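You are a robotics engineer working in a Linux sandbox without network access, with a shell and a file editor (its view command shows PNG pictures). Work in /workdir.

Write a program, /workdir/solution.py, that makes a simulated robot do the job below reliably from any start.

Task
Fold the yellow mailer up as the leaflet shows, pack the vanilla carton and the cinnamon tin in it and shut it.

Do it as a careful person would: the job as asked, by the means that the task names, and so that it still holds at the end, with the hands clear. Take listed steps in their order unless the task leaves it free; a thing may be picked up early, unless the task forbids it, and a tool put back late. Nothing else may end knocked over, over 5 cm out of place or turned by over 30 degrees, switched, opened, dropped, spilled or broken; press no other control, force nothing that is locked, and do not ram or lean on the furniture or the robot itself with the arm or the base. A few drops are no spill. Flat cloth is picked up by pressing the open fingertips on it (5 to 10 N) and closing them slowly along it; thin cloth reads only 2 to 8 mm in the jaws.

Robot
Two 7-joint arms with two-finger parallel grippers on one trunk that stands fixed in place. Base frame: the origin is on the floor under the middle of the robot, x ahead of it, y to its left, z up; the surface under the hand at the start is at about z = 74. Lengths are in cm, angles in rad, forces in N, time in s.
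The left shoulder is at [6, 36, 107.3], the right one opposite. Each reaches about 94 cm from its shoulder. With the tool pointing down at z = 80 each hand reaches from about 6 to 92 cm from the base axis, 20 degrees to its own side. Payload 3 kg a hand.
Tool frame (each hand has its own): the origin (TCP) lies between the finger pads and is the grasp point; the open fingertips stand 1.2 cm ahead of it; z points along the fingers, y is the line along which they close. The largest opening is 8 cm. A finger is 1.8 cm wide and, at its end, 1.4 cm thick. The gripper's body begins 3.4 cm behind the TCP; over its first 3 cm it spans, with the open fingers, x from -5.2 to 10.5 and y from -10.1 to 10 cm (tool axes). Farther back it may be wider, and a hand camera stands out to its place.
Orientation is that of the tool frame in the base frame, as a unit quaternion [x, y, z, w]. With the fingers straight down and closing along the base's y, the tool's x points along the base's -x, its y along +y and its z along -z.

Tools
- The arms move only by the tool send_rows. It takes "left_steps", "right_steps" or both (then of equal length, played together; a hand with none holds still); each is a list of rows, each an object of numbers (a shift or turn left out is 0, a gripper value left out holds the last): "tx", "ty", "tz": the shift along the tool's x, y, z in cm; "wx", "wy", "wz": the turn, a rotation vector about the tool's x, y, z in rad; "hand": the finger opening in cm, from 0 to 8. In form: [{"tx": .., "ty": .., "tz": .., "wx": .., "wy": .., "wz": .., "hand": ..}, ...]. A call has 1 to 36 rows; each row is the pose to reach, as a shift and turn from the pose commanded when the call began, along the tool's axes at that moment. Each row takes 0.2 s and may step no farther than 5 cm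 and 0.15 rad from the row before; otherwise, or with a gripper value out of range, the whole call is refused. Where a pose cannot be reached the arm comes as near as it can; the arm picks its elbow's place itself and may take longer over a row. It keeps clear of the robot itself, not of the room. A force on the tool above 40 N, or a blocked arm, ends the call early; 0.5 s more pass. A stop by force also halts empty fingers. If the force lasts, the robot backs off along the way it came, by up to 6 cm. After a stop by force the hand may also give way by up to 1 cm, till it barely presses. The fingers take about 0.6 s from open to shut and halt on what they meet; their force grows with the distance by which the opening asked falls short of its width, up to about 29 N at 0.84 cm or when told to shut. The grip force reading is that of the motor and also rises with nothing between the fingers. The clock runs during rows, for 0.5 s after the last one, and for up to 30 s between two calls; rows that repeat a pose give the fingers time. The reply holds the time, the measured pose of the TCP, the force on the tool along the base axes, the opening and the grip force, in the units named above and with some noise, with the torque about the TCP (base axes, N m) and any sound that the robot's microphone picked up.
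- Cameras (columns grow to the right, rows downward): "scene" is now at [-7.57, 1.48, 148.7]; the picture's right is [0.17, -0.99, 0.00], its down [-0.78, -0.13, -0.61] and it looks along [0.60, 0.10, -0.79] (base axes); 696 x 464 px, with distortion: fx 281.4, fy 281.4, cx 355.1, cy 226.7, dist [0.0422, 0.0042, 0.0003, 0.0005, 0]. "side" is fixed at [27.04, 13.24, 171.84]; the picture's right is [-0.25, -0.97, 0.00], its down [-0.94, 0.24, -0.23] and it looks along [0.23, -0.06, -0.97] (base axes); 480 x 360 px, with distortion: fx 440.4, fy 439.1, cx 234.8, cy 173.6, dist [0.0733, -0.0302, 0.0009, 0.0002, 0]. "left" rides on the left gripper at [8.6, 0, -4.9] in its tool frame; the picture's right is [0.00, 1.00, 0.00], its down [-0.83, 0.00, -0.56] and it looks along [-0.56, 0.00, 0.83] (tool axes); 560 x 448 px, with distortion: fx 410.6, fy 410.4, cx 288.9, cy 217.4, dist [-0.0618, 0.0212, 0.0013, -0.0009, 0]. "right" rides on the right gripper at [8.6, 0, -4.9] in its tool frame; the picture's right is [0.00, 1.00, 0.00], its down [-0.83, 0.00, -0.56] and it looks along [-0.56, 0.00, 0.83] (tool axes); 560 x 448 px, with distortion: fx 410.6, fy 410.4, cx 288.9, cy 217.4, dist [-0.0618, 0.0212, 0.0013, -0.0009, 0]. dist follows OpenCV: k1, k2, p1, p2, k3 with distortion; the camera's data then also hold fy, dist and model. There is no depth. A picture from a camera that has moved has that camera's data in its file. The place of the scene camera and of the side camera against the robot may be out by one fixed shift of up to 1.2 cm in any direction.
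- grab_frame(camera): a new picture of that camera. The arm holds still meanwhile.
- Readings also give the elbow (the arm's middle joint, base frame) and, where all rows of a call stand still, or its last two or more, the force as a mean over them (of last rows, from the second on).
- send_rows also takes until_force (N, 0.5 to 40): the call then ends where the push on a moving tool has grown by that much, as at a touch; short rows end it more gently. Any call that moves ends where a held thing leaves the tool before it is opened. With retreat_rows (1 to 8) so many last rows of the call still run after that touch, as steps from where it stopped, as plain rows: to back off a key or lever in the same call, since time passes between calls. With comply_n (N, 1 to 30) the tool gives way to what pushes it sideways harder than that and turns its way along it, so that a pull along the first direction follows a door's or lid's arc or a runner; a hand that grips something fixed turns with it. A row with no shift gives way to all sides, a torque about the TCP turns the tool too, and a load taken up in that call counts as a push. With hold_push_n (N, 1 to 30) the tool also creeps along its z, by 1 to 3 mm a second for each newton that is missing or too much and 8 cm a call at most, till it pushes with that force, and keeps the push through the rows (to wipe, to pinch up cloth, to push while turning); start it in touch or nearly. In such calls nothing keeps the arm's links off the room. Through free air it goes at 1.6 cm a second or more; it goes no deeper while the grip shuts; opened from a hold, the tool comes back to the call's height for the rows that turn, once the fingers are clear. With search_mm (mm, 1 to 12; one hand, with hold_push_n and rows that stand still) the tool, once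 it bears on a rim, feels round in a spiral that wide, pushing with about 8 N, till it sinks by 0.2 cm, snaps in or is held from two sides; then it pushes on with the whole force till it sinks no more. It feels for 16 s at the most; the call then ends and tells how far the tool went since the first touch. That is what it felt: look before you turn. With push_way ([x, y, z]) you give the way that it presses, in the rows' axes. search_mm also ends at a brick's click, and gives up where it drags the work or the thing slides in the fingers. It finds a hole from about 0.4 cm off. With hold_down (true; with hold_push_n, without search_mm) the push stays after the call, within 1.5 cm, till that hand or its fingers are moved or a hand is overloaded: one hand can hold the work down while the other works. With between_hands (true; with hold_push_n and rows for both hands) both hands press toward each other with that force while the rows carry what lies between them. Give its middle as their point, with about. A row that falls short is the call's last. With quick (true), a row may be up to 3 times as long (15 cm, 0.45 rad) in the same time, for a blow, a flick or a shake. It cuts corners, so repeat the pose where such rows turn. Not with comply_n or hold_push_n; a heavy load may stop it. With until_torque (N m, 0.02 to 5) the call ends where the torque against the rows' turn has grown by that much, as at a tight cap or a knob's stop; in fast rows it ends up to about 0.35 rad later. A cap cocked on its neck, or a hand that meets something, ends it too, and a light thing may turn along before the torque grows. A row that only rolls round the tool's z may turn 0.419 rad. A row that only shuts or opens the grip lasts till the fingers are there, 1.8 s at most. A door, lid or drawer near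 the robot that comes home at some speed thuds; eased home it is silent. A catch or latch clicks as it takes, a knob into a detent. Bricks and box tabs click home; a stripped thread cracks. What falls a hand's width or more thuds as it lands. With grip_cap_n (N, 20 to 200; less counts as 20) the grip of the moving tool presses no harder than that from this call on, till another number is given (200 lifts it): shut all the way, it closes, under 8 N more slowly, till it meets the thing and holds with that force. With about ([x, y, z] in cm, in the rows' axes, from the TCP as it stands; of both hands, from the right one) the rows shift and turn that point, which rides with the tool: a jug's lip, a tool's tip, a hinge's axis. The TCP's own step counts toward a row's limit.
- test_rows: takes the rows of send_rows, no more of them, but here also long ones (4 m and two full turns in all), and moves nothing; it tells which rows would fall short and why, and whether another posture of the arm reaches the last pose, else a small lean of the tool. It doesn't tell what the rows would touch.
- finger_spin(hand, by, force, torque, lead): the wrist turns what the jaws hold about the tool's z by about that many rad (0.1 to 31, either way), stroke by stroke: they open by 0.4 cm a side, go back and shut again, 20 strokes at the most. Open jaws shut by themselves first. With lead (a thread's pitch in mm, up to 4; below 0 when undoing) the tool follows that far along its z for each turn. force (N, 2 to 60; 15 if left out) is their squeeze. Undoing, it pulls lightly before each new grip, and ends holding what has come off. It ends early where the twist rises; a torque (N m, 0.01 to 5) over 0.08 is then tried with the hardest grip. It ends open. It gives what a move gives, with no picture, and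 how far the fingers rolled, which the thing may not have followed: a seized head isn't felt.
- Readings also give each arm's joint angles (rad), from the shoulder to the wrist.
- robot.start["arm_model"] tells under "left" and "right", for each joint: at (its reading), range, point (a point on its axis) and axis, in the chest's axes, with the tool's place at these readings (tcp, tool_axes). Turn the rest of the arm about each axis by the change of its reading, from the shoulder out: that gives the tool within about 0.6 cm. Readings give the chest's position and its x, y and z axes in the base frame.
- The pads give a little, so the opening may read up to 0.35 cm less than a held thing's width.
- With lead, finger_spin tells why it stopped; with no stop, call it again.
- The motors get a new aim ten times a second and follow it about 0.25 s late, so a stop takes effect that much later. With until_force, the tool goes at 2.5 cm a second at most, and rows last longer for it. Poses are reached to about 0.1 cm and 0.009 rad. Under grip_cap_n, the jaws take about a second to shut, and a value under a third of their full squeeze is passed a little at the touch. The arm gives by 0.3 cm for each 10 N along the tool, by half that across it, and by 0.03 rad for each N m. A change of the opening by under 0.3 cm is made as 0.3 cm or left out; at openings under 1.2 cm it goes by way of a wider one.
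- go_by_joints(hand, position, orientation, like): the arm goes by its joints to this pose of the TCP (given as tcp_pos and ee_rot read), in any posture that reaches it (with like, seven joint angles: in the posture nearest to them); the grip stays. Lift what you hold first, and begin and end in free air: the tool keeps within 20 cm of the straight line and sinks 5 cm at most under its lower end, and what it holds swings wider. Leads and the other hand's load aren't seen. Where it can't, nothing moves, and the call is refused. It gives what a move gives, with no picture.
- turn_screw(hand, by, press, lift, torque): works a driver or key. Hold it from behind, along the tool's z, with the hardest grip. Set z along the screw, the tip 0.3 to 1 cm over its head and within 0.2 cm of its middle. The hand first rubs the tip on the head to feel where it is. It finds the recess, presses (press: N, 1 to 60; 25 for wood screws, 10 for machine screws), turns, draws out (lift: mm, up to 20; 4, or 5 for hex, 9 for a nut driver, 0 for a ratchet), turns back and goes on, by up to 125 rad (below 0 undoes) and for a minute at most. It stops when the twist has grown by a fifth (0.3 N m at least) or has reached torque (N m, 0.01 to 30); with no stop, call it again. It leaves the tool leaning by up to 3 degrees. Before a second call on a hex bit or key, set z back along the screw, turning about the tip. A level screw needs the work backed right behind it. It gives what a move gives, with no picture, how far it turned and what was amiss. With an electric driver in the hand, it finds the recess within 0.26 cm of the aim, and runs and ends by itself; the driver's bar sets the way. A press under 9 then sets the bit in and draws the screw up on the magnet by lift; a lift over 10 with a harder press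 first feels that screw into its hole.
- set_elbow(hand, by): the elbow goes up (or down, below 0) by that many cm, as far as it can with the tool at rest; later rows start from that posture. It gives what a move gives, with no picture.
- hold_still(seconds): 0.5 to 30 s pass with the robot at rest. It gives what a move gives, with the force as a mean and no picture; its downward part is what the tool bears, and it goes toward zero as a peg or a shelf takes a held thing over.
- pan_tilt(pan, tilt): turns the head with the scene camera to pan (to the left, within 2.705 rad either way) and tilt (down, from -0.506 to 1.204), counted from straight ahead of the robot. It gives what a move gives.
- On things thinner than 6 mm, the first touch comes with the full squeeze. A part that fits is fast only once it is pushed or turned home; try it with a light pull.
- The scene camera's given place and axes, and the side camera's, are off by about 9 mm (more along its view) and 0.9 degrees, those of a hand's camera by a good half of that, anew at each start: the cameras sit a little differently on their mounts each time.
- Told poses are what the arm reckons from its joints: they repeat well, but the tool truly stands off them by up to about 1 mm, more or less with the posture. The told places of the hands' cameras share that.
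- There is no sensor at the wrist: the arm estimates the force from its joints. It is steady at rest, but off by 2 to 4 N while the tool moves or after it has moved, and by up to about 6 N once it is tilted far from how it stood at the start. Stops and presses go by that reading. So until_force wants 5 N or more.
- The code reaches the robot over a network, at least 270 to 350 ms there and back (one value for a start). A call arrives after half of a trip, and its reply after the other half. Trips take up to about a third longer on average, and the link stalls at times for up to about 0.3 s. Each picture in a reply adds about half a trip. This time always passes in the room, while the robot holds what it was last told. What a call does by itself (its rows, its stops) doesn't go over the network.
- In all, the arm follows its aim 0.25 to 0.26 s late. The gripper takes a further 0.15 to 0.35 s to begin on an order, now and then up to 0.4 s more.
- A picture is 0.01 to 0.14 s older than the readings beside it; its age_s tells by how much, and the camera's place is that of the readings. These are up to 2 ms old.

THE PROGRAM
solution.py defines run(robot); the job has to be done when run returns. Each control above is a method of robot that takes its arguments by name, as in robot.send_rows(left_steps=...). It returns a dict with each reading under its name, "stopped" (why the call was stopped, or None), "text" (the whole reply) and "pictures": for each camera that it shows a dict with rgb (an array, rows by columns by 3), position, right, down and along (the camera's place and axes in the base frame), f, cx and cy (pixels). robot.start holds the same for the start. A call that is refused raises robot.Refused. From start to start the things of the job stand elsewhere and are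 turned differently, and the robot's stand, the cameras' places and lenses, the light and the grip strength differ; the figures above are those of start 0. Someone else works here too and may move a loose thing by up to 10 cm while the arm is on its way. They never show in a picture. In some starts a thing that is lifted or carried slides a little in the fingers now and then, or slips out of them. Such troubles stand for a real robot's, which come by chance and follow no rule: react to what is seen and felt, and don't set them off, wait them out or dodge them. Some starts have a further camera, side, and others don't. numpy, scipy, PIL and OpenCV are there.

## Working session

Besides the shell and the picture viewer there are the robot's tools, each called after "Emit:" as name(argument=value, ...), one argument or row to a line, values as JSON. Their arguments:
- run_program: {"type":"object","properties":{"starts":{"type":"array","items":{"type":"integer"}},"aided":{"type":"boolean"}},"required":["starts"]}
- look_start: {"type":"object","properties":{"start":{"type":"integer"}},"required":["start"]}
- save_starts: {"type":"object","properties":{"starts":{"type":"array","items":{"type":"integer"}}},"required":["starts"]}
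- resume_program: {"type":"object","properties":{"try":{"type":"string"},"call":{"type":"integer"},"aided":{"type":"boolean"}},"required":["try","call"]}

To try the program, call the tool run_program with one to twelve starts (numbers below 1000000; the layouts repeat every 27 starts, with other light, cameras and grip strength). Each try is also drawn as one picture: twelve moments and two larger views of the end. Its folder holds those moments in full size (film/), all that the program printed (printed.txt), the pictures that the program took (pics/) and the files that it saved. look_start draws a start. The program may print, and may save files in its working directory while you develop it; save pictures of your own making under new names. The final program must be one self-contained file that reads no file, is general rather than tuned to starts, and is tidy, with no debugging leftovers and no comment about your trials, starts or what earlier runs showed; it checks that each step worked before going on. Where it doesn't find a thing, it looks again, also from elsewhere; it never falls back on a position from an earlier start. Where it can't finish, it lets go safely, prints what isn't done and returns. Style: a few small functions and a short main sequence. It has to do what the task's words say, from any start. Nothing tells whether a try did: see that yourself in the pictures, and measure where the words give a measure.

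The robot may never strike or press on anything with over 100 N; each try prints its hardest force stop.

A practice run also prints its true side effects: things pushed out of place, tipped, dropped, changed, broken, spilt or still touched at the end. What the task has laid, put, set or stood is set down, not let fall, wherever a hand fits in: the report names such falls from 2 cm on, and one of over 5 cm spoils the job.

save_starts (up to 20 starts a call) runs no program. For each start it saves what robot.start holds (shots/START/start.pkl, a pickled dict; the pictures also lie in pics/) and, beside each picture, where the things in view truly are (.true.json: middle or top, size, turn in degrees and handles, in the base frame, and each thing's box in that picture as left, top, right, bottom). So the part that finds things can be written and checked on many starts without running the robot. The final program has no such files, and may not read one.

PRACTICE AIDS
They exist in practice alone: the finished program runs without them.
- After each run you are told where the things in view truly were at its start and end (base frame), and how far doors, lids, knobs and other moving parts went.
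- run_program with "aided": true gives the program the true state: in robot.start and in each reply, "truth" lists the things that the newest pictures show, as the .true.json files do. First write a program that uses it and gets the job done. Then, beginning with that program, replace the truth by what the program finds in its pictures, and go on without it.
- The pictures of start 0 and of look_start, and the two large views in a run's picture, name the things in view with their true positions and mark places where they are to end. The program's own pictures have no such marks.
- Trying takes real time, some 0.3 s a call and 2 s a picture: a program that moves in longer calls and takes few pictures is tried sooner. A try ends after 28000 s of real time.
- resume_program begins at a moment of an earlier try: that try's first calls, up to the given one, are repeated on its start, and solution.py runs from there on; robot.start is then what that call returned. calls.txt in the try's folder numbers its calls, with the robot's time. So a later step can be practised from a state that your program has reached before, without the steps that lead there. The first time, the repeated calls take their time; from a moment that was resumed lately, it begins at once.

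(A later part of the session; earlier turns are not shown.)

Emit:
run_program(
  starts=[27000,27002,27003,27005,27008,27011,27014,27017,27019,27022,27024,27026],
)

```text
start 27000: the program ran to its end; ended at 827 s after 335 calls; force stops 0; side effects: none; picture: runs/107_start27000/film.png
truly, at the start (base frame, cm): yellow mailer middle [48.8, 6.6, 74.1], turned -48.0 degrees; vanilla carton middle [51.8, 36.4, 74.8], turned 83.0 degrees; yellow mailer inside top [49.1, 6.9, 74.3], turned -48.0 degrees; cinnamon tin middle [51.8, -21.0, 74.8], turned 1.0 degrees; grater housing middle [57.5, -34.0, 79.0], turned -90.0 degrees; shredding drum middle [47.5, -34.5, 79.5], turned -90.0 degrees; yellow mailer right inner wall middle [61.0, -7.0, 74.1], turned to 0.0 degrees (shut 90.0, open 0.0); yellow mailer right wall top middle [58.9, -4.6, 74.1], turned to 0.0 degrees (shut 90.0, open 0.0); yellow mailer right front ear middle [49.9, -6.9, 74.1], turned to -0.0 degrees (shut 90.0, open 0.0); yellow mailer left lid wing middle [54.5, 25.1, 74.1], turned to 0.0 degrees (shut 90.0, open 0.0); yellow mailer right outer wall middle [56.7, -2.1, 74.1], turned to -0.0 degrees (shut 90.0, open 0.0); heat dial middle [60.5, 58.5, 74.8], turned -90.0 degrees; yellow mailer tuck flap middle [66.9, 23.0, 74.1], turned to -0.0 degrees (shut 90.0, open 0.0); hinge pin middle [50.7, 61.5, 74.8], turned -90.0 degrees; yellow mailer left back ear middle [47.6, 20.2, 74.1], turned to 0.0 degrees (shut 90.0, open 0.0); yellow mailer right back ear middle [62.1, 4.1, 74.1], turned to 0.0 degrees (shut 90.0, open 0.0)
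truly, at the end (base frame, cm): yellow mailer middle [46.2, 8.9, 74.1], turned -85.0 degrees; vanilla carton middle [46.6, 12.2, 75.1], turned -175.0 degrees; yellow mailer inside top [46.6, 8.9, 74.3], turned -85.0 degrees; cinnamon tin middle [46.8, 5.8, 75.1], turned -175.0 degrees; grater housing middle [57.5, -34.0, 79.0], turned -90.0 degrees; shredding drum middle [47.5, -34.5, 79.5], turned -90.0 degrees; leaflet middle [77.4, -53.0, 87.3], turned -90.0 degrees; grater base middle [53.5, -53.0, 76.0], turned -90.0 degrees; heat dial middle [60.5, 58.5, 74.8], turned -90.0 degrees; grater column middle [38.5, -46.0, 77.7], turned -90.0 degrees; yellow mailer left wall top middle [45.5, 17.4, 80.0], turned to 91.5 degrees (shut 90.0, open 0.0); yellow dish middle [37.0, -34.0, 76.1], turned -90.0 degrees; yellow mailer left back ear middle [48.4, 17.6, 76.9], turned to 89.5 degrees (shut 90.0, open 0.0); hinge pin middle [50.7, 61.5, 74.8], turned -90.0 degrees; yellow mailer left outer wall middle [45.4, 17.7, 77.1], turned to 89.5 degrees (shut 90.0, open 0.0); leaflet middle [84.6, 21.4, 87.3], turned -97.0 degrees
truly, parts that move: yellow mailer right inner wall turns from 90 (shut) to 0 (open) degrees: 0 at the start, 0 to 109.6 on the way, 85.6 at the end; yellow mailer right wall top turns from 90 (shut) to 0 (open) degrees: 0 at the start, 0 to 98.9 on the way, 93.7 at the end; yellow mailer right front ear turns from 90 (shut) to 0 (open) degrees: -0 at the start, -0 to 162.7 on the way, 89.5 at the end; yellow mailer left lid wing turns from 90 (shut) to 0 (open) degrees: 0 at the start, 0 to 172 on the way, 101.6 at the end; yellow mailer right outer wall turns from 90 (shut) to 0 (open) degrees: -0 at the start, -2.5 to 90.4 on the way, 89.6 at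 the end; yellow mailer tuck flap turns from 90 (shut) to 0 (open) degrees: -0 at the start, -0 to 114.4 on the way, 88.1 at the end; yellow mailer left back ear turns from 90 (shut) to 0 (open) degrees: 0 at the start, -0.5 to 154 on the way, 89.5 at the end; yellow mailer right back ear turns from 90 (shut) to 0 (open) degrees: 0 at the start, 0 to 149.9 on the way, 89.5 at the end
Done: the mailer is folded, packed and shut.

start 27002: the program ran to its end; ended at 858 s after 344 calls; force stops 0; side effects: none; picture: runs/107_start27002/film.png
truly, at the start (base frame, cm): yellow mailer middle [53.1, -8.4, 74.1], turned 108.0 degrees; vanilla carton middle [62.0, 23.1, 74.8], turned -94.0 degrees; yellow mailer inside top [52.7, -8.5, 74.3], turned 108.0 degrees; cinnamon tin middle [53.4, -35.5, 74.8], turned 124.0 degrees; yellow mailer left lid wing middle [40.5, -23.0, 74.1], turned to 0.0 degrees (shut 90.0, open 0.0); yellow mailer left back ear middle [48.8, -21.3, 74.1], turned to 0.0 degrees (shut 90.0, open 0.0); yellow mailer left inner wall middle [58.9, -25.8, 74.1], turned to 0.0 degrees (shut 90.0, open 0.0); yellow mailer left wall top middle [57.9, -22.7, 74.1], turned to 0.0 degrees (shut 90.0, open 0.0); yellow mailer left outer wall middle [56.9, -19.6, 74.1], turned to -0.0 degrees (shut 90.0, open 0.0); yellow mailer right inner wall middle [47.3, 9.0, 74.1], turned to 0.0 degrees (shut 90.0, open 0.0); yellow mailer lid middle [37.4, -13.6, 74.1], turned to -0.0 degrees (shut 90.0, open 0.0); yellow mailer right front ear middle [57.5, 4.5, 74.1], turned to -0.0 degrees (shut 90.0, open 0.0); yellow mailer right wall top middle [48.3, 5.9, 74.1], turned to 0.0 degrees (shut 90.0, open 0.0); yellow mailer back wall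 middle [45.2, -11.0, 74.1], turned to -0.0 degrees (shut 90.0, open 0.0); yellow mailer tuck flap middle [30.0, -16.1, 74.1], turned to -0.0 degrees (shut 90.0, open 0.0); yellow mailer right outer wall middle [49.4, 2.8, 74.1], turned to -0.0 degrees (shut 90.0, open 0.0)
truly, at the end (base frame, cm): yellow mailer middle [49.4, -1.9, 74.2], turned -89.0 degrees; vanilla carton middle [49.6, 1.2, 75.2], turned 2.0 degrees; yellow mailer inside top [49.8, -1.9, 74.3], turned -89.0 degrees; cinnamon tin middle [49.6, -5.2, 75.2], turned 1.0 degrees; heat dial middle [65.5, 38.5, 74.8], turned -90.0 degrees; hinge pin middle [55.7, 41.5, 74.8], turned -90.0 degrees; grater housing middle [62.5, -54.0, 79.0], turned -90.0 degrees; shredding drum middle [52.5, -54.5, 79.5], turned -90.0 degrees; drip tray middle [56.7, 51.0, 75.0], turned -90.0 degrees; overflow ring middle [72.0, 48.5, 74.5], turned -90.0 degrees; yellow dish middle [42.0, -54.0, 76.1], turned -90.0 degrees; yellow mailer right wall top middle [49.4, -10.4, 80.0], turned to 94.9 degrees (shut 90.0, open 0.0); grater column middle [43.5, -66.0, 77.7], turned -90.0 degrees; yellow mailer right back ear middle [52.4, -10.4, 76.9], turned to 89.5 degrees (shut 90.0, open 0.0); yellow mailer right outer wall middle [49.5, -10.7, 77.1], turned to 89.6 degrees (shut 90.0, open 0.0); yellow mailer right inner wall middle [49.4, -10.1, 77.1], turned to 85.4 degrees (shut 90.0, open 0.0)
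truly, parts that move: yellow mailer left lid wing turns from 90 (shut) to 0 (open) degrees: 0 at the start, 0 to 172 on the way, 101.7 at the end; yellow mailer left back ear turns from 90 (shut) to 0 (open) degrees: 0 at the start, -0.2 to 156.6 on the way, 89.5 at the end; yellow mailer left inner wall turns from 90 (shut) to 0 (open) degrees: 0 at the start, 0 to 107.9 on the way, 87.5 at the end; yellow mailer left wall top turns from 90 (shut) to 0 (open) degrees: 0 at the start, 0 to 99.4 on the way, 91.8 at the end; yellow mailer left outer wall turns from 90 (shut) to 0 (open) degrees: -0 at the start, -3 to 90.4 on the way, 89.5 at the end; yellow mailer right inner wall turns from 90 (shut) to 0 (open) degrees: 0 at the start, 0 to 109.3 on the way, 85.4 at the end; yellow mailer lid turns from 90 (shut) to 0 (open) degrees: -0 at the start, -1.4 to 91.3 on the way, 91.3 at the end; yellow mailer right front ear turns from 90 (shut) to 0 (open) degrees: -0 at the start, -0 to 164.8 on the way, 89.5 at the end
Done: the mailer is folded, packed and shut.

start 27003: the program ran to its end; ended at 763 s after 314 calls; force stops 0; side effects: none; picture: runs/107_start27003/film.png
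truly, at the start (base frame, cm): yellow mailer middle [57.2, -0.8, 74.1], turned -170.0 degrees; vanilla carton middle [61.2, 22.9, 74.8], turned -158.0 degrees; yellow mailer inside top [57.2, -1.2, 74.3], turned -170.0 degrees; cinnamon tin middle [56.0, -35.7, 74.8], turned -91.0 degrees; yellow mailer right lid wing middle [50.4, -18.8, 74.1], turned to 0.0 degrees (shut 90.0, open 0.0); yellow mailer tuck flap middle [61.4, -24.7, 74.1], turned to -0.0 degrees (shut 90.0, open 0.0); yellow mailer lid middle [60.1, -17.1, 74.1], turned to -0.0 degrees (shut 90.0, open 0.0); yellow mailer right back ear middle [47.9, -10.7, 74.1], turned to 0.0 degrees (shut 90.0, open 0.0); yellow mailer back wall middle [58.6, -9.0, 74.1], turned to -0.0 degrees (shut 90.0, open 0.0); yellow mailer left front ear middle [66.4, 9.2, 74.1], turned to -0.0 degrees (shut 90.0, open 0.0); yellow mailer right outer wall middle [45.5, -2.8, 74.1], turned to -0.0 degrees (shut 90.0, open 0.0); yellow mailer right wall top middle [42.3, -3.4, 74.1], turned to -0.0 degrees (shut 90.0, open 0.0); yellow mailer left lid wing middle [69.8, -15.4, 74.1], turned to 0.0 degrees (shut 90.0, open 0.0); yellow mailer right inner wall middle [39.1, -4.0, 74.1], turned to -0.0 degrees (shut 90.0, open 0.0); heat dial middle [70.5, 38.5, 74.8], turned -90.0 degrees; yellow mailer front wall middle [55.7, 7.4, 74.1], turned to 0.0 degrees (shut 90.0, open 0.0)
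truly, at the end (base frame, cm): yellow mailer middle [49.7, -2.0, 74.1], turned -90.0 degrees; vanilla carton middle [50.4, 1.0, 75.1], turned -179.0 degrees; yellow mailer inside top [50.1, -2.0, 74.3], turned -90.0 degrees; hinge pin middle [60.7, 41.5, 74.8], turned -90.0 degrees; shredding drum middle [57.5, -54.5, 79.5], turned -90.0 degrees; grater housing middle [67.5, -54.0, 79.0], turned -90.0 degrees; heat dial middle [70.5, 38.5, 74.8], turned -90.0 degrees; drip tray middle [61.7, 51.0, 75.0], turned -90.0 degrees; yellow dish middle [47.0, -54.0, 76.1], turned -90.0 degrees; overflow ring middle [77.0, 48.5, 74.5], turned -90.0 degrees; grater column middle [48.5, -66.0, 77.7], turned -90.0 degrees; yellow mailer right wall top middle [49.8, -10.5, 80.0], turned to 93.7 degrees (shut 90.0, open 0.0); yellow mailer right back ear middle [52.7, -10.5, 76.9], turned to 89.5 degrees (shut 90.0, open 0.0); yellow mailer right outer wall middle [49.8, -10.8, 77.1], turned to 89.5 degrees (shut 90.0, open 0.0); yellow mailer right inner wall middle [49.7, -10.1, 77.1], turned to 85.6 degrees (shut 90.0, open 0.0); yellow mailer right lid wing middle [49.8, -9.5, 77.7], turned to 95.4 degrees (shut 90.0, open 0.0)
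truly, parts that move: yellow mailer right lid wing turns from 90 (shut) to 0 (open) degrees: 0 at the start, 0 to 172 on the way, 95.4 at the end; yellow mailer tuck flap turns from 90 (shut) to 0 (open) degrees: -0 at the start, -0 to 116.1 on the way, 88.1 at the end; yellow mailer lid turns from 90 (shut) to 0 (open) degrees: -0 at the start, -1 to 91.4 on the way, 91.4 at the end; yellow mailer right back ear turns from 90 (shut) to 0 (open) degrees: 0 at the start, 0 to 154.7 on the way, 89.5 at the end; yellow mailer back wall turns from 90 (shut) to 0 (open) degrees: -0 at the start, -0 to 137.9 on the way, 91.1 at the end; yellow mailer left front ear turns from 90 (shut) to 0 (open) degrees: -0 at the start, -1.5 to 164.3 on the way, 89.5 at the end; yellow mailer right outer wall turns from 90 (shut) to 0 (open) degrees: -0 at the start, -2.3 to 90.4 on the way, 89.5 at the end; yellow mailer right wall top turns from 90 (shut) to 0 (open) degrees: -0 at the start, -0 to 99.1 on the way, 93.7 at the end
Done: the mailer is folded, packed and shut.

start 27005: the program ran to its end; ended at 933 s after 390 calls; force stops 0; side effects: none; picture: runs/107_start27005/film.png
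truly, at the start (base frame, cm): yellow mailer middle [59.1, 6.5, 74.1], turned -97.0 degrees; vanilla carton middle [61.3, 35.0, 74.8], turned 34.0 degrees; yellow mailer inside top [59.5, 6.5, 74.3], turned -97.0 degrees; cinnamon tin middle [63.1, -29.1, 74.8], turned -57.0 degrees; yellow mailer left front ear middle [52.2, 18.3, 74.1], turned to -0.0 degrees (shut 90.0, open 0.0); yellow mailer left wall top middle [60.8, 21.5, 74.1], turned to 0.0 degrees (shut 90.0, open 0.0); yellow mailer left outer wall middle [60.4, 18.3, 74.1], turned to -0.0 degrees (shut 90.0, open 0.0); yellow mailer left inner wall middle [61.2, 24.7, 74.1], turned to 0.0 degrees (shut 90.0, open 0.0); yellow mailer front wall middle [50.8, 7.5, 74.1], turned to 0.0 degrees (shut 90.0, open 0.0); yellow mailer right inner wall middle [56.9, -11.6, 74.1], turned to 0.0 degrees (shut 90.0, open 0.0); yellow mailer right wall top middle [57.3, -8.4, 74.1], turned to 0.0 degrees (shut 90.0, open 0.0); yellow mailer left back ear middle [68.5, 16.4, 74.1], turned to 0.0 degrees (shut 90.0, open 0.0); yellow mailer right outer wall middle [57.7, -5.2, 74.1], turned to -0.0 degrees (shut 90.0, open 0.0); yellow mailer right front ear middle [49.6, -3.3, 74.1], turned to -0.0 degrees (shut 90.0, open 0.0); yellow mailer right back ear middle [66.0, -5.2, 74.1], turned to 0.0 degrees (shut 90.0, open 0.0); yellow mailer back wall middle [67.4, 5.6, 74.1], turned to -0.0 degrees (shut 90.0, open 0.0)
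truly, at the end (base frame, cm): yellow mailer middle [54.4, 4.5, 74.1], turned -84.0 degrees; vanilla carton middle [55.0, 7.6, 75.1], turned 6.0 degrees; yellow mailer inside top [54.8, 4.5, 74.3], turned -84.0 degrees; cinnamon tin middle [55.0, 1.3, 75.1], turned -173.0 degrees; shredding drum middle [62.5, -39.5, 79.5], turned -90.0 degrees; grater housing middle [72.5, -39.0, 79.0], turned -90.0 degrees; yellow dish middle [52.0, -39.0, 76.1], turned -90.0 degrees; grater column middle [53.5, -51.0, 77.7], turned -90.0 degrees; hinge pin middle [65.7, 56.5, 74.8], turned -90.0 degrees; cheddar chunk middle [53.5, -60.0, 76.1], turned -90.0 degrees; grater base middle [68.5, -58.0, 76.0], turned -90.0 degrees; heat dial middle [75.5, 53.5, 74.8], turned -90.0 degrees; yellow mailer left wall top middle [53.5, 12.9, 80.0], turned to 92.1 degrees (shut 90.0, open 0.0); yellow mailer left back ear middle [56.5, 13.2, 76.9], turned to 89.5 degrees (shut 90.0, open 0.0); yellow mailer left outer wall middle [53.5, 13.3, 77.1], turned to 89.5 degrees (shut 90.0, open 0.0); yellow mailer left inner wall middle [53.6, 12.6, 77.1], turned to 87.2 degrees (shut 90.0, open 0.0)
truly, parts that move: yellow mailer left front ear turns from 90 (shut) to 0 (open) degrees: -0 at the start, -0.5 to 164.3 on the way, 89.5 at the end; yellow mailer left wall top turns from 90 (shut) to 0 (open) degrees: 0 at the start, 0 to 99.2 on the way, 92.1 at the end; yellow mailer left outer wall turns from 90 (shut) to 0 (open) degrees: -0 at the start, -2.2 to 90.4 on the way, 89.5 at the end; yellow mailer left inner wall turns from 90 (shut) to 0 (open) degrees: 0 at the start, 0 to 108.5 on the way, 87.2 at the end; yellow mailer front wall turns from 90 (shut) to 0 (open) degrees: 0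 at the start, -11.9 to 91.2 on the way, 89.2 at the end; yellow mailer right inner wall turns from 90 (shut) to 0 (open) degrees: 0 at the start, 0 to 109.8 on the way, 85.6 at the end; yellow mailer right wall top turns from 90 (shut) to 0 (open) degrees: 0 at the start, 0 to 99.1 on the way, 93.7 at the end; yellow mailer left back ear turns from 90 (shut) to 0 (open) degrees: 0 at the start, -0.3 to 156.3 on the way, 89.5 at the end
Done: the mailer is folded, packed and shut.

start 27008: the program ran to its end; ended at 781 s after 310 calls; force stops 0; side effects: none; picture: runs/107_start27008/film.png
truly, at the start (base frame, cm): yellow mailer middle [53.9, -17.3, 74.1], turned -69.0 degrees; vanilla carton middle [64.0, 15.4, 74.8], turned -6.0 degrees; yellow mailer inside top [54.2, -17.2, 74.3], turned -69.0 degrees; cinnamon tin middle [45.6, -46.7, 74.8], turned -76.0 degrees; shredding drum middle [57.5, -59.5, 79.5], turned -90.0 degrees; yellow mailer right front ear middle [50.1, -30.4, 74.1], turned to -0.0 degrees (shut 90.0, open 0.0); yellow dish middle [47.0, -59.0, 76.1], turned -90.0 degrees; yellow mailer right inner wall middle [60.5, -34.4, 74.1], turned to 0.0 degrees (shut 90.0, open 0.0); yellow mailer right wall top middle [59.3, -31.4, 74.1], turned to 0.0 degrees (shut 90.0, open 0.0); yellow mailer right outer wall middle [58.1, -28.3, 74.1], turned to -0.0 degrees (shut 90.0, open 0.0); yellow mailer left back ear middle [57.6, -4.2, 74.1], turned to 0.0 degrees (shut 90.0, open 0.0); yellow mailer left wall top middle [48.4, -3.3, 74.1], turned to 0.0 degrees (shut 90.0, open 0.0); yellow mailer left inner wall middle [47.2, -0.2, 74.1], turned to 0.0 degrees (shut 90.0, open 0.0); yellow mailer left outer wall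 middle [49.6, -6.3, 74.1], turned to -0.0 degrees (shut 90.0, open 0.0); grater housing middle [67.5, -59.0, 79.0], turned -90.0 degrees; yellow mailer front wall middle [46.1, -20.3, 74.1], turned to 0.0 degrees (shut 90.0, open 0.0)
truly, at the end (base frame, cm): yellow mailer middle [49.7, -1.8, 74.1], turned -90.0 degrees; vanilla carton middle [50.3, 1.1, 75.1], turned 0.0 degrees; yellow mailer inside top [50.1, -1.8, 74.3], turned -90.0 degrees; cinnamon tin middle [50.2, -5.2, 75.1], turned -180.0 degrees; hinge pin middle [60.7, 36.5, 74.8], turned -90.0 degrees; drip tray middle [61.7, 46.0, 75.0], turned -90.0 degrees; heat dial middle [70.5, 33.5, 74.8], turned -90.0 degrees; shredding drum middle [57.5, -59.5, 79.5], turned -90.0 degrees; grater housing middle [67.5, -59.0, 79.0], turned -90.0 degrees; overflow ring middle [77.0, 43.5, 74.5], turned -90.0 degrees; yellow dish middle [47.0, -59.0, 76.1], turned -90.0 degrees; yellow mailer right wall top middle [49.7, -10.3, 80.0], turned to 93.8 degrees (shut 90.0, open 0.0); yellow mailer right back ear middle [52.7, -10.3, 76.9], turned to 89.5 degrees (shut 90.0, open 0.0); yellow mailer right outer wall middle [49.7, -10.6, 77.1], turned to 89.6 degrees (shut 90.0, open 0.0); yellow mailer right inner wall middle [49.7, -9.9, 77.1], turned to 85.5 degrees (shut 90.0, open 0.0); yellow mailer right lid wing middle [49.8, -9.1, 77.7], turned to 101.3 degrees (shut 90.0, open 0.0)
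truly, parts that move: yellow mailer right front ear turns from 90 (shut) to 0 (open) degrees: -0 at the start, -0.7 to 163.5 on the way, 89.5 at the end; yellow mailer right inner wall turns from 90 (shut) to 0 (open) degrees: 0 at the start, 0 to 111.3 on the way, 85.5 at the end; yellow mailer right wall top turns from 90 (shut) to 0 (open) degrees: 0 at the start, 0 to 94.9 on the way, 93.8 at the end; yellow mailer right outer wall turns from 90 (shut) to 0 (open) degrees: -0 at the start, -2.2 to 90.4 on the way, 89.6 at the end; yellow mailer left back ear turns from 90 (shut) to 0 (open) degrees: 0 at the start, -0.4 to 158.3 on the way, 89.5 at the end; yellow mailer left wall top turns from 90 (shut) to 0 (open) degrees: 0 at the start, 0 to 98.3 on the way, 91.8 at the end; yellow mailer left inner wall turns from 90 (shut) to 0 (open) degrees: 0 at the start, 0 to 107.9 on the way, 87.5 at the end; yellow mailer left outer wall turns from 90 (shut) to 0 (open) degrees: -0 at the start, -2.5 to 90.4 on the way, 89.5 at the end
Done: the mailer is folded, packed and shut.

start 27011: the program ran to its end; ended at 788 s after 318 calls; force stops 0; side effects: none; picture: runs/107_start27011/film.png
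truly, at the start (base frame, cm): yellow mailer middle [59.2, -2.3, 74.1], turned 111.0 degrees; vanilla carton middle [58.9, 25.7, 74.8], turned 122.0 degrees; yellow mailer inside top [58.8, -2.4, 74.3], turned 111.0 degrees; cinnamon tin middle [66.8, -27.8, 74.8], turned 32.0 degrees; yellow mailer right inner wall middle [52.8, 14.8, 74.1], turned to 0.0 degrees (shut 90.0, open 0.0); yellow mailer right wall top middle [53.9, 11.8, 74.1], turned to 0.0 degrees (shut 90.0, open 0.0); shredding drum middle [52.5, -49.5, 79.5], turned -90.0 degrees; yellow mailer right front ear middle [63.1, 10.8, 74.1], turned to -0.0 degrees (shut 90.0, open 0.0); yellow mailer right outer wall middle [55.0, 8.7, 74.1], turned to -0.0 degrees (shut 90.0, open 0.0); yellow mailer left lid wing middle [47.2, -17.4, 74.1], turned to 0.0 degrees (shut 90.0, open 0.0); grater housing middle [62.5, -49.0, 79.0], turned -90.0 degrees; yellow mailer left back ear middle [55.4, -15.4, 74.1], turned to 0.0 degrees (shut 90.0, open 0.0); yellow mailer left inner wall middle [65.7, -19.4, 74.1], turned to 0.0 degrees (shut 90.0, open 0.0); yellow mailer right back ear middle [47.7, 5.0, 74.1], turned to 0.0 degrees (shut 90.0, open 0.0); yellow mailer left wall top middle [64.5, -16.4, 74.1], turned to 0.0 degrees (shut 90.0, open 0.0); yellow mailer left outer wall middle [63.4, -13.3, 74.1], turned to -0.0 degrees (shut 90.0, open 0.0)
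truly, at the end (base frame, cm): yellow mailer middle [49.4, -2.0, 74.2], turned -90.0 degrees; vanilla carton middle [50.2, 1.1, 75.1], turned -180.0 degrees; yellow mailer inside top [49.8, -2.0, 74.3], turned -90.0 degrees; cinnamon tin middle [49.7, -5.1, 75.2], turned 1.0 degrees; grater housing middle [62.5, -49.0, 79.0], turned -90.0 degrees; shredding drum middle [52.5, -49.5, 79.5], turned -90.0 degrees; heat dial middle [65.5, 43.5, 74.8], turned -90.0 degrees; hinge pin middle [55.7, 46.5, 74.8], turned -90.0 degrees; drip tray middle [56.7, 56.0, 75.0], turned -90.0 degrees; overflow ring middle [72.0, 53.5, 74.5], turned -90.0 degrees; yellow dish middle [42.0, -49.0, 76.1], turned -90.0 degrees; grater column middle [43.5, -61.0, 77.7], turned -90.0 degrees; yellow mailer right wall top middle [49.5, -10.5, 80.0], turned to 94.9 degrees (shut 90.0, open 0.0); grater base middle [58.5, -68.0, 76.0], turned -90.0 degrees; yellow mailer right back ear middle [52.5, -10.5, 76.9], turned to 89.5 degrees (shut 90.0, open 0.0); yellow mailer right outer wall middle [49.5, -10.8, 77.1], turned to 89.6 degrees (shut 90.0, open 0.0)
truly, parts that move: yellow mailer right inner wall turns from 90 (shut) to 0 (open) degrees: 0 at the start, 0 to 110.7 on the way, 85.4 at the end; yellow mailer right wall top turns from 90 (shut) to 0 (open) degrees: 0 at the start, 0 to 99.1 on the way, 94.9 at the end; yellow mailer right front ear turns from 90 (shut) to 0 (open) degrees: -0 at the start, -0 to 163.7 on the way, 89.5 at the end; yellow mailer right outer wall turns from 90 (shut) to 0 (open) degrees: -0 at the start, -3.1 to 90.4 on the way, 89.6 at the end; yellow mailer left lid wing turns from 90 (shut) to 0 (open) degrees: 0 at the start, 0 to 172 on the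 way, 95.2 at the end; yellow mailer left back ear turns from 90 (shut) to 0 (open) degrees: 0 at the start, -0.1 to 156.9 on the way, 89.5 at the end; yellow mailer left inner wall turns from 90 (shut) to 0 (open) degrees: 0 at the start, 0 to 108.8 on the way, 87.5 at the end; yellow mailer right back ear turns from 90 (shut) to 0 (open) degrees: 0 at the start, 0 to 153.9 on the way, 89.5 at the end
Done: the mailer is folded, packed and shut.

start 27014: the program ran to its end; ended at 817 s after 324 calls; force stops 0; side effects: none; picture: runs/107_start27014/film.png
truly, at the start (base frame, cm): yellow mailer middle [45.3, -0.6, 74.1], turned -59.0 degrees; vanilla carton middle [63.4, 26.1, 74.8], turned -138.0 degrees; yellow mailer inside top [45.7, -0.4, 74.3], turned -59.0 degrees; cinnamon tin middle [65.6, -22.0, 74.8], turned 110.0 degrees; yellow mailer right inner wall middle [54.7, -16.4, 74.1], turned to 0.0 degrees (shut 90.0, open 0.0); yellow mailer right wall top middle [53.1, -13.6, 74.1], turned to 0.0 degrees (shut 90.0, open 0.0); yellow mailer left lid wing middle [54.6, 16.3, 74.1], turned to 0.0 degrees (shut 90.0, open 0.0); yellow mailer tuck flap middle [66.3, 11.8, 74.1], turned to -0.0 degrees (shut 90.0, open 0.0); yellow mailer right outer wall middle [51.4, -10.8, 74.1], turned to -0.0 degrees (shut 90.0, open 0.0); yellow mailer lid middle [59.6, 7.8, 74.1], turned to -0.0 degrees (shut 90.0, open 0.0); yellow mailer right front ear middle [43.8, -14.2, 74.1], turned to -0.0 degrees (shut 90.0, open 0.0); shredding drum middle [52.5, -49.5, 79.5], turned -90.0 degrees; grater housing middle [62.5, -49.0, 79.0], turned -90.0 degrees; yellow mailer right back ear middle [58.0, -5.8, 74.1], turned to 0.0 degrees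 (shut 90.0, open 0.0); heat dial middle [65.5, 43.5, 74.8], turned -90.0 degrees; yellow mailer left back ear middle [46.8, 12.9, 74.1], turned to 0.0 degrees (shut 90.0, open 0.0)
truly, at the end (base frame, cm): yellow mailer middle [49.9, -1.8, 74.1], turned -90.0 degrees; vanilla carton middle [49.7, 1.2, 75.1], turned -179.0 degrees; yellow mailer inside top [50.3, -1.8, 74.3], turned -90.0 degrees; cinnamon tin middle [50.3, -5.0, 75.1], turned 1.0 degrees; grater housing middle [62.5, -49.0, 79.0], turned -90.0 degrees; shredding drum middle [52.5, -49.5, 79.5], turned -90.0 degrees; heat dial middle [65.5, 43.5, 74.8], turned -90.0 degrees; hinge pin middle [55.7, 46.5, 74.8], turned -90.0 degrees; drip tray middle [56.7, 56.0, 75.0], turned -90.0 degrees; overflow ring middle [72.0, 53.5, 74.5], turned -90.0 degrees; yellow dish middle [42.0, -49.0, 76.1], turned -90.0 degrees; grater column middle [43.5, -61.0, 77.7], turned -90.0 degrees; yellow mailer right wall top middle [50.0, -10.4, 80.0], turned to 94.9 degrees (shut 90.0, open 0.0); grater base middle [58.5, -68.0, 76.0], turned -90.0 degrees; yellow mailer right back ear middle [52.9, -10.3, 76.9], turned to 89.5 degrees (shut 90.0, open 0.0); yellow mailer right outer wall middle [50.0, -10.7, 77.1], turned to 89.6 degrees (shut 90.0, open 0.0)
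truly, parts that move: yellow mailer right inner wall turns from 90 (shut) to 0 (open) degrees: 0 at the start, 0 to 110 on the way, 85.4 at the end; yellow mailer right wall top turns from 90 (shut) to 0 (open) degrees: 0 at the start, 0 to 98.6 on the way, 94.9 at the end; yellow mailer left lid wing turns from 90 (shut) to 0 (open) degrees: 0 at the start, 0 to 172 on the way, 101.7 at the end; yellow mailer tuck flap turns from 90 (shut) to 0 (open) degrees: -0 at the start, -0 to 115.1 on the way, 88.1 at the end; yellow mailer right outer wall turns from 90 (shut) to 0 (open) degrees: -0 at the start, -2.7 to 90.4 on the way, 89.6 at the end; yellow mailer lid turns from 90 (shut) to 0 (open) degrees: -0 at the start, -1.4 to 91.4 on the way, 91.4 at the end; yellow mailer right front ear turns from 90 (shut) to 0 (open) degrees: -0 at the start, -0 to 161.9 on the way, 89.5 at the end; yellow mailer right back ear turns from 90 (shut) to 0 (open) degrees: 0 at the start, 0 to 151 on the way, 89.5 at the end
Done: the mailer is folded, packed and shut.

start 27017: the program ran to its end; ended at 762 s after 304 calls; force stops 0; side effects: none; picture: runs/107_start27017/film.png
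truly, at the start (base frame, cm): yellow mailer middle [52.0, 3.0, 74.1], turned -115.0 degrees; vanilla carton middle [67.7, 26.2, 74.8], turned 8.0 degrees; yellow mailer inside top [52.4, 2.8, 74.3], turned -115.0 degrees; cinnamon tin middle [69.2, -25.2, 74.8], turned -102.0 degrees; shredding drum middle [57.5, -44.5, 79.5], turned -90.0 degrees; grater housing middle [67.5, -44.0, 79.0], turned -90.0 degrees; yellow mailer right lid wing middle [62.7, -13.1, 74.1], turned to 0.0 degrees (shut 90.0, open 0.0); yellow mailer left inner wall middle [59.9, 19.5, 74.1], turned to 0.0 degrees (shut 90.0, open 0.0); yellow mailer left wall top middle [58.5, 16.6, 74.1], turned to 0.0 degrees (shut 90.0, open 0.0); yellow mailer right back ear middle [54.7, -10.4, 74.1], turned to 0.0 degrees (shut 90.0, open 0.0); yellow mailer left outer wall middle [57.1, 13.6, 74.1], turned to -0.0 degrees (shut 90.0, open 0.0); yellow mailer left front ear middle [49.2, 16.3, 74.1], turned to -0.0 degrees (shut 90.0, open 0.0); yellow dish middle [47.0, -44.0, 76.1], turned -90.0 degrees; yellow mailer tuck flap middle [74.0, -7.5, 74.1], turned to -0.0 degrees (shut 90.0, open 0.0); yellow mailer left back ear middle [64.1, 9.3, 74.1], turned to 0.0 degrees (shut 90.0, open 0.0); yellow mailer lid middle [66.9, -4.1, 74.1], turned to -0.0 degrees (shut 90.0, open 0.0)
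truly, at the end (base frame, cm): yellow mailer middle [49.8, -0.6, 74.1], turned -88.0 degrees; vanilla carton middle [50.4, 2.5, 75.1], turned 1.0 degrees; yellow mailer inside top [50.2, -0.6, 74.3], turned -88.0 degrees; cinnamon tin middle [50.4, -3.7, 75.1], turned -177.0 degrees; shredding drum middle [57.5, -44.5, 79.5], turned -90.0 degrees; grater housing middle [67.5, -44.0, 79.0], turned -90.0 degrees; hinge pin middle [60.7, 51.5, 74.8], turned -90.0 degrees; yellow dish middle [47.0, -44.0, 76.1], turned -90.0 degrees; heat dial middle [70.5, 48.5, 74.8], turned -90.0 degrees; grater column middle [48.5, -56.0, 77.7], turned -90.0 degrees; drip tray middle [61.7, 61.0, 75.0], turned -90.0 degrees; grater base middle [63.5, -63.0, 76.0], turned -90.0 degrees; overflow ring middle [77.0, 58.5, 74.5], turned -90.0 degrees; cheddar chunk middle [48.5, -65.0, 76.1], turned -90.0 degrees; yellow mailer right wall top middle [50.1, -9.1, 80.0], turned to 93.9 degrees (shut 90.0, open 0.0); yellow mailer right back ear middle [53.1, -9.0, 76.9], turned to 89.5 degrees (shut 90.0, open 0.0)
truly, parts that move: yellow mailer right lid wing turns from 90 (shut) to 0 (open) degrees: 0 at the start, 0 to 172 on the way, 101.5 at the end; yellow mailer left inner wall turns from 90 (shut) to 0 (open) degrees: 0 at the start, 0 to 104.8 on the way, 87.4 at the end; yellow mailer left wall top turns from 90 (shut) to 0 (open) degrees: 0 at the start, 0 to 99.4 on the way, 91.9 at the end; yellow mailer right back ear turns from 90 (shut) to 0 (open) degrees: 0 at the start, 0 to 152 on the way, 89.5 at the end; yellow mailer left outer wall turns from 90 (shut) to 0 (open) degrees: -0 at the start, -2.9 to 90.5 on the way, 89.5 at the end; yellow mailer left front ear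 turns from 90 (shut) to 0 (open) degrees: -0 at the start, -1.5 to 165.9 on the way, 89.5 at the end; yellow mailer tuck flap turns from 90 (shut) to 0 (open) degrees: -0 at the start, -0 to 113.8 on the way, 88.2 at the end; yellow mailer left back ear turns from 90 (shut) to 0 (open) degrees: 0 at the start, -0.2 to 157 on the way, 89.5 at the end
Done: the mailer is folded, packed and shut.

start 27019: the program ran to its end; ended at 826 s after 330 calls; force stops 0; side effects: none; picture: runs/107_start27019/film.png
truly, at the start (base frame, cm): yellow mailer middle [62.2, -15.1, 74.1], turned 50.0 degrees; vanilla carton middle [53.7, 27.9, 74.8], turned -57.0 degrees; yellow mailer inside top [61.9, -14.9, 74.3], turned 50.0 degrees; cinnamon tin middle [57.1, -39.6, 74.8], turned 59.0 degrees; shredding drum middle [57.5, -49.5, 79.5], turned -90.0 degrees; yellow mailer right lid wing middle [55.8, 3.1, 74.1], turned to 0.0 degrees (shut 90.0, open 0.0); yellow mailer right back ear middle [62.9, -1.5, 74.1], turned to 0.0 degrees (shut 90.0, open 0.0); yellow dish middle [47.0, -49.0, 76.1], turned -90.0 degrees; yellow mailer right inner wall middle [74.0, -1.1, 74.1], turned to 0.0 degrees (shut 90.0, open 0.0); yellow mailer left inner wall middle [50.4, -29.2, 74.1], turned to 0.0 degrees (shut 90.0, open 0.0); yellow mailer right wall top middle [71.9, -3.6, 74.1], turned to 0.0 degrees (shut 90.0, open 0.0); yellow mailer right outer wall middle [69.8, -6.1, 74.1], turned to -0.0 degrees (shut 90.0, open 0.0); yellow mailer left wall top middle [52.5, -26.7, 74.1], turned to 0.0 degrees (shut 90.0, open 0.0); yellow mailer left outer wall middle [54.6, -24.2, 74.1], turned to -0.0 degrees (shut 90.0, open 0.0); grater housing middle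 [67.5, -49.0, 79.0], turned -90.0 degrees; yellow mailer lid middle [49.5, -4.5, 74.1], turned to -0.0 degrees (shut 90.0, open 0.0)
truly, at the end (base frame, cm): yellow mailer middle [49.9, -1.9, 74.1], turned -90.0 degrees; vanilla carton middle [50.6, 1.0, 75.1], turned 0.0 degrees; yellow mailer inside top [50.3, -1.9, 74.3], turned -90.0 degrees; cinnamon tin middle [50.2, -5.3, 75.1], turned 1.0 degrees; shredding drum middle [57.5, -49.5, 79.5], turned -90.0 degrees; grater housing middle [67.5, -49.0, 79.0], turned -90.0 degrees; hinge pin middle [60.7, 46.5, 74.8], turned -90.0 degrees; heat dial middle [70.5, 43.5, 74.8], turned -90.0 degrees; yellow dish middle [47.0, -49.0, 76.1], turned -90.0 degrees; drip tray middle [61.7, 56.0, 75.0], turned -90.0 degrees; grater column middle [48.5, -61.0, 77.7], turned -90.0 degrees; overflow ring middle [77.0, 53.5, 74.5], turned -90.0 degrees; yellow mailer right wall top middle [49.9, -10.4, 80.0], turned to 93.8 degrees (shut 90.0, open 0.0); grater base middle [63.5, -68.0, 76.0], turned -90.0 degrees; yellow mailer right outer wall middle [49.9, -10.8, 77.1], turned to 89.6 degrees (shut 90.0, open 0.0); yellow mailer right inner wall middle [49.9, -10.0, 77.1], turned to 85.5 degrees (shut 90.0, open 0.0)
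truly, parts that move: yellow mailer right lid wing turns from 90 (shut) to 0 (open) degrees: 0 at the start, -3.2 to 172 on the way, 95.4 at the end; yellow mailer right back ear turns from 90 (shut) to 0 (open) degrees: 0 at the start, 0 to 0.1 on the way, 0.1 at the end; yellow mailer right inner wall turns from 90 (shut) to 0 (open) degrees: 0 at the start, 0 to 109.8 on the way, 85.5 at the end; yellow mailer left inner wall turns from 90 (shut) to 0 (open) degrees: 0 at the start, 0 to 109.5 on the way, 89.3 at the end; yellow mailer right wall top turns from 90 (shut) to 0 (open) degrees: 0 at the start, -1.2 to 98.9 on the way, 93.8 at the end; yellow mailer right outer wall turns from 90 (shut) to 0 (open) degrees: -0 at the start, -1.8 to 90.4 on the way, 89.6 at the end; yellow mailer left wall top turns from 90 (shut) to 0 (open) degrees: 0 at the start, 0 to 99.4 on the way, 90 at the end; yellow mailer left outer wall turns from 90 (shut) to 0 (open) degrees: -0 at the start, -2.1 to 90.4 on the way, 89.5 at the end
Done: the mailer is folded, packed and shut.

start 27022: the program ran to its end; ended at 804 s after 318 calls; force stops 0; side effects: none; picture: runs/107_start27022/film.png
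truly, at the start (base frame, cm): yellow mailer middle [51.7, -6.1, 74.1], turned -86.0 degrees; vanilla carton middle [58.1, 21.2, 74.8], turned 19.0 degrees; yellow mailer inside top [52.1, -6.0, 74.3], turned -86.0 degrees; cinnamon tin middle [73.0, -24.5, 74.8], turned -99.0 degrees; yellow mailer right inner wall middle [52.9, -24.3, 74.1], turned to 0.0 degrees (shut 90.0, open 0.0); yellow mailer right wall top middle [52.7, -21.1, 74.1], turned to 0.0 degrees (shut 90.0, open 0.0); yellow mailer right outer wall middle [52.5, -17.8, 74.1], turned to -0.0 degrees (shut 90.0, open 0.0); yellow mailer right back ear middle [60.6, -16.3, 74.1], turned to 0.0 degrees (shut 90.0, open 0.0); yellow mailer right front ear middle [44.2, -17.4, 74.1], turned to -0.0 degrees (shut 90.0, open 0.0); yellow mailer right lid wing middle [68.9, -14.8, 74.1], turned to 0.0 degrees (shut 90.0, open 0.0); yellow mailer left inner wall middle [50.4, 12.2, 74.1], turned to 0.0 degrees (shut 90.0, open 0.0); yellow mailer left wall top middle [50.7, 9.0, 74.1], turned to 0.0 degrees (shut 90.0, open 0.0); yellow mailer back wall middle [60.0, -5.5, 74.1], turned to -0.0 degrees (shut 90.0, open 0.0); yellow mailer left outer wall middle [50.9, 5.7, 74.1], turned to -0.0 degrees (shut 90.0, open 0.0); shredding drum middle [57.5, -54.5, 79.5], turned -90.0 degrees; yellow mailer left back ear middle [59.1, 5.3, 74.1], turned to 0.0 degrees (shut 90.0, open 0.0)
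truly, at the end (base frame, cm): yellow mailer middle [49.8, -1.9, 74.1], turned -90.0 degrees; vanilla carton middle [49.6, 1.0, 75.1], turned 0.0 degrees; yellow mailer inside top [50.2, -1.9, 74.3], turned -90.0 degrees; cinnamon tin middle [50.3, -5.2, 75.1], turned -179.0 degrees; hinge pin middle [60.7, 41.5, 74.8], turned -90.0 degrees; shredding drum middle [57.5, -54.5, 79.5], turned -90.0 degrees; grater housing middle [67.5, -54.0, 79.0], turned -90.0 degrees; heat dial middle [70.5, 38.5, 74.8], turned -90.0 degrees; drip tray middle [61.7, 51.0, 75.0], turned -90.0 degrees; yellow dish middle [47.0, -54.0, 76.1], turned -90.0 degrees; overflow ring middle [77.0, 48.5, 74.5], turned -90.0 degrees; grater column middle [48.5, -66.0, 77.7], turned -90.0 degrees; yellow mailer right wall top middle [49.8, -10.4, 80.0], turned to 93.8 degrees (shut 90.0, open 0.0); yellow mailer right back ear middle [52.8, -10.4, 76.9], turned to 89.5 degrees (shut 90.0, open 0.0); yellow mailer right outer wall middle [49.8, -10.7, 77.1], turned to 89.6 degrees (shut 90.0, open 0.0); yellow mailer right inner wall middle [49.8, -10.0, 77.1], turned to 85.5 degrees (shut 90.0, open 0.0)
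truly, parts that move: yellow mailer right inner wall turns from 90 (shut) to 0 (open) degrees: 0 at the start, 0 to 109.6 on the way, 85.5 at the end; yellow mailer right wall top turns from 90 (shut) to 0 (open) degrees: 0 at the start, 0 to 98.9 on the way, 93.8 at the end; yellow mailer right outer wall turns from 90 (shut) to 0 (open) degrees: -0 at the start, -1.2 to 90.4 on the way, 89.6 at the end; yellow mailer right back ear turns from 90 (shut) to 0 (open) degrees: 0 at the start, 0 to 149.1 on the way, 89.5 at the end; yellow mailer right front ear turns from 90 (shut) to 0 (open) degrees: -0 at the start, -0 to 162.8 on the way, 89.5 at the end; yellow mailer right lid wing turns from 90 (shut) to 0 (open) degrees: 0 at the start, -2.5 to 172 on the way, 94.8 at the end; yellow mailer left inner wall turns from 90 (shut) to 0 (open) degrees: 0 at the start, 0 to 109.9 on the way, 90.5 at the end; yellow mailer left wall top turns from 90 (shut) to 0 (open) degrees: 0 at the start, 0 to 99.3 on the way, 88.8 at the end
Done: the mailer is folded, packed and shut.

start 27024: the program ran to its end; ended at 740 s after 300 calls; force stops 0; side effects: none; picture: runs/107_start27024/film.png
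truly, at the start (base frame, cm): yellow mailer middle [48.8, -13.5, 74.1], turned -99.0 degrees; vanilla carton middle [72.5, 10.5, 74.8], turned -114.0 degrees; yellow mailer inside top [49.2, -13.6, 74.3], turned -99.0 degrees; cinnamon tin middle [55.0, -39.2, 74.8], turned -50.0 degrees; yellow mailer right inner wall middle [45.8, -31.6, 74.1], turned to 0.0 degrees (shut 90.0, open 0.0); yellow mailer right wall top middle [46.3, -28.4, 74.1], turned to 0.0 degrees (shut 90.0, open 0.0); yellow mailer right outer wall middle [46.9, -25.1, 74.1], turned to -0.0 degrees (shut 90.0, open 0.0); yellow mailer right back ear middle [55.1, -25.6, 74.1], turned to 0.0 degrees (shut 90.0, open 0.0); yellow mailer right front ear middle [38.9, -22.9, 74.1], turned to -0.0 degrees (shut 90.0, open 0.0); shredding drum middle [52.5, -59.5, 79.5], turned -90.0 degrees; yellow mailer right lid wing middle [63.5, -25.9, 74.1], turned to 0.0 degrees (shut 90.0, open 0.0); drip tray middle [56.7, 46.0, 75.0], turned -90.0 degrees; yellow dish middle [42.0, -59.0, 76.1], turned -90.0 degrees; yellow mailer back wall middle [57.0, -14.9, 74.1], turned to -0.0 degrees (shut 90.0, open 0.0); grater housing middle [62.5, -59.0, 79.0], turned -90.0 degrees; yellow mailer front wall middle [40.6, -12.1, 74.1], turned to 0.0 degrees (shut 90.0, open 0.0)
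truly, at the end (base frame, cm): yellow mailer middle [49.9, -2.0, 74.1], turned -90.0 degrees; vanilla carton middle [50.6, 1.0, 75.1], turned 1.0 degrees; yellow mailer inside top [50.3, -2.0, 74.3], turned -90.0 degrees; cinnamon tin middle [50.3, -5.3, 75.1], turned 2.0 degrees; hinge pin middle [55.7, 36.5, 74.8], turned -90.0 degrees; drip tray middle [56.7, 46.0, 75.0], turned -90.0 degrees; heat dial middle [65.5, 33.5, 74.8], turned -90.0 degrees; overflow ring middle [72.0, 43.5, 74.5], turned -90.0 degrees; grater housing middle [62.5, -59.0, 79.0], turned -90.0 degrees; shredding drum middle [52.5, -59.5, 79.5], turned -90.0 degrees; yellow dish middle [42.0, -59.0, 76.1], turned -90.0 degrees; yellow mailer right wall top middle [49.9, -10.5, 80.0], turned to 93.8 degrees (shut 90.0, open 0.0); yellow mailer right back ear middle [52.9, -10.5, 76.9], turned to 89.5 degrees (shut 90.0, open 0.0); leaflet middle [87.3, -19.8, 87.3], turned -95.0 degrees; yellow mailer right outer wall middle [49.9, -10.8, 77.1], turned to 89.5 degrees (shut 90.0, open 0.0); yellow mailer right inner wall middle [49.9, -10.1, 77.1], turned to 85.5 degrees (shut 90.0, open 0.0)
truly, parts that move: yellow mailer right inner wall turns from 90 (shut) to 0 (open) degrees: 0 at the start, 0 to 108.8 on the way, 85.5 at the end; yellow mailer right wall top turns from 90 (shut) to 0 (open) degrees: 0 at the start, 0 to 98.1 on the way, 93.8 at the end; yellow mailer right outer wall turns from 90 (shut) to 0 (open) degrees: -0 at the start, -2.2 to 90.4 on the way, 89.5 at the end; yellow mailer right back ear turns from 90 (shut) to 0 (open) degrees: 0 at the start, 0 to 151.9 on the way, 89.5 at the end; yellow mailer right front ear turns from 90 (shut) to 0 (open) degrees: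 -0 at the start, -0 to 164.1 on the way, 89.5 at the end; yellow mailer right lid wing turns from 90 (shut) to 0 (open) degrees: 0 at the start, -1.5 to 172 on the way, 101.5 at the end; yellow mailer back wall turns from 90 (shut) to 0 (open) degrees: -0 at the start, -0 to 137.6 on the way, 91 at the end; yellow mailer front wall turns from 90 (shut) to 0 (open) degrees: 0 at the start, -12.5 to 91.2 on the way, 89.3 at the end
Done: the mailer is folded, packed and shut.

start 27026: the program ran to its end; ended at 832 s after 341 calls; force stops 0; side effects: none; picture: runs/107_start27026/film.png
truly, at the start (base frame, cm): yellow mailer middle [59.1, -6.5, 74.1], turned 16.0 degrees; vanilla carton middle [74.4, 18.3, 74.8], turned 62.0 degrees; yellow mailer inside top [58.9, -6.1, 74.3], turned 16.0 degrees; cinnamon tin middle [45.6, -25.0, 74.8], turned -71.0 degrees; yellow mailer right lid wing middle [64.1, 12.1, 74.1], turned to 0.0 degrees (shut 90.0, open 0.0); yellow mailer tuck flap middle [52.5, 17.0, 74.1], turned to -0.0 degrees (shut 90.0, open 0.0); yellow mailer lid middle [54.6, 9.5, 74.1], turned to -0.0 degrees (shut 90.0, open 0.0); yellow mailer right back ear middle [67.3, 4.3, 74.1], turned to 0.0 degrees (shut 90.0, open 0.0); shredding drum middle [57.5, -49.5, 79.5], turned -90.0 degrees; yellow mailer back wall middle [56.8, 1.6, 74.1], turned to -0.0 degrees (shut 90.0, open 0.0); grater housing middle [67.5, -49.0, 79.0], turned -90.0 degrees; yellow mailer right outer wall middle [70.4, -3.3, 74.1], turned to -0.0 degrees (shut 90.0, open 0.0); yellow mailer right wall top middle [73.6, -2.5, 74.1], turned to 0.0 degrees (shut 90.0, open 0.0); yellow mailer left lid wing middle [45.1, 6.9, 74.1], turned to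 0.0 degrees (shut 90.0, open 0.0); yellow mailer right inner wall middle [76.7, -1.6, 74.1], turned to 0.0 degrees (shut 90.0, open 0.0); yellow dish middle [47.0, -49.0, 76.1], turned -90.0 degrees
truly, at the end (base frame, cm): yellow mailer middle [49.5, -2.0, 74.1], turned -89.0 degrees; vanilla carton middle [49.7, 1.1, 75.1], turned -179.0 degrees; yellow mailer inside top [49.9, -2.0, 74.3], turned -89.0 degrees; cinnamon tin middle [49.8, -5.2, 75.1], turned -179.0 degrees; shredding drum middle [57.5, -49.5, 79.5], turned -90.0 degrees; grater housing middle [67.5, -49.0, 79.0], turned -90.0 degrees; hinge pin middle [60.7, 46.5, 74.8], turned -90.0 degrees; heat dial middle [70.5, 43.5, 74.8], turned -90.0 degrees; yellow dish middle [47.0, -49.0, 76.1], turned -90.0 degrees; drip tray middle [61.7, 56.0, 75.0], turned -90.0 degrees; grater column middle [48.5, -61.0, 77.7], turned -90.0 degrees; overflow ring middle [77.0, 53.5, 74.5], turned -90.0 degrees; yellow mailer right wall top middle [49.7, -10.5, 80.0], turned to 93.7 degrees (shut 90.0, open 0.0); grater base middle [63.5, -68.0, 76.0], turned -90.0 degrees; yellow mailer right back ear middle [52.6, -10.5, 76.9], turned to 89.5 degrees (shut 90.0, open 0.0); yellow mailer right outer wall middle [49.7, -10.9, 77.1], turned to 89.5 degrees (shut 90.0, open 0.0)
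truly, parts that move: yellow mailer right lid wing turns from 90 (shut) to 0 (open) degrees: 0 at the start, 0 to 172 on the way, 94.8 at the end; yellow mailer tuck flap turns from 90 (shut) to 0 (open) degrees: -0 at the start, -0 to 111.8 on the way, 88.1 at the end; yellow mailer lid turns from 90 (shut) to 0 (open) degrees: -0 at the start, -1.4 to 91.5 on the way, 91.5 at the end; yellow mailer right back ear turns from 90 (shut) to 0 (open) degrees: 0 at the start, 0 to 150 on the way, 89.5 at the end; yellow mailer back wall turns from 90 (shut) to 0 (open) degrees: -0 at the start, -0.2 to 138 on the way, 91 at the end; yellow mailer right outer wall turns from 90 (shut) to 0 (open) degrees: -0 at the start, -2.8 to 90.4 on the way, 89.5 at the end; yellow mailer right wall top turns from 90 (shut) to 0 (open) degrees: 0 at the start, 0 to 98.9 on the way, 93.7 at the end; yellow mailer left lid wing turns from 90 (shut) to 0 (open) degrees: 0 at the start, 0 to 172 on the way, 95.6 at the end
Done: the mailer is folded, packed and shut.
```

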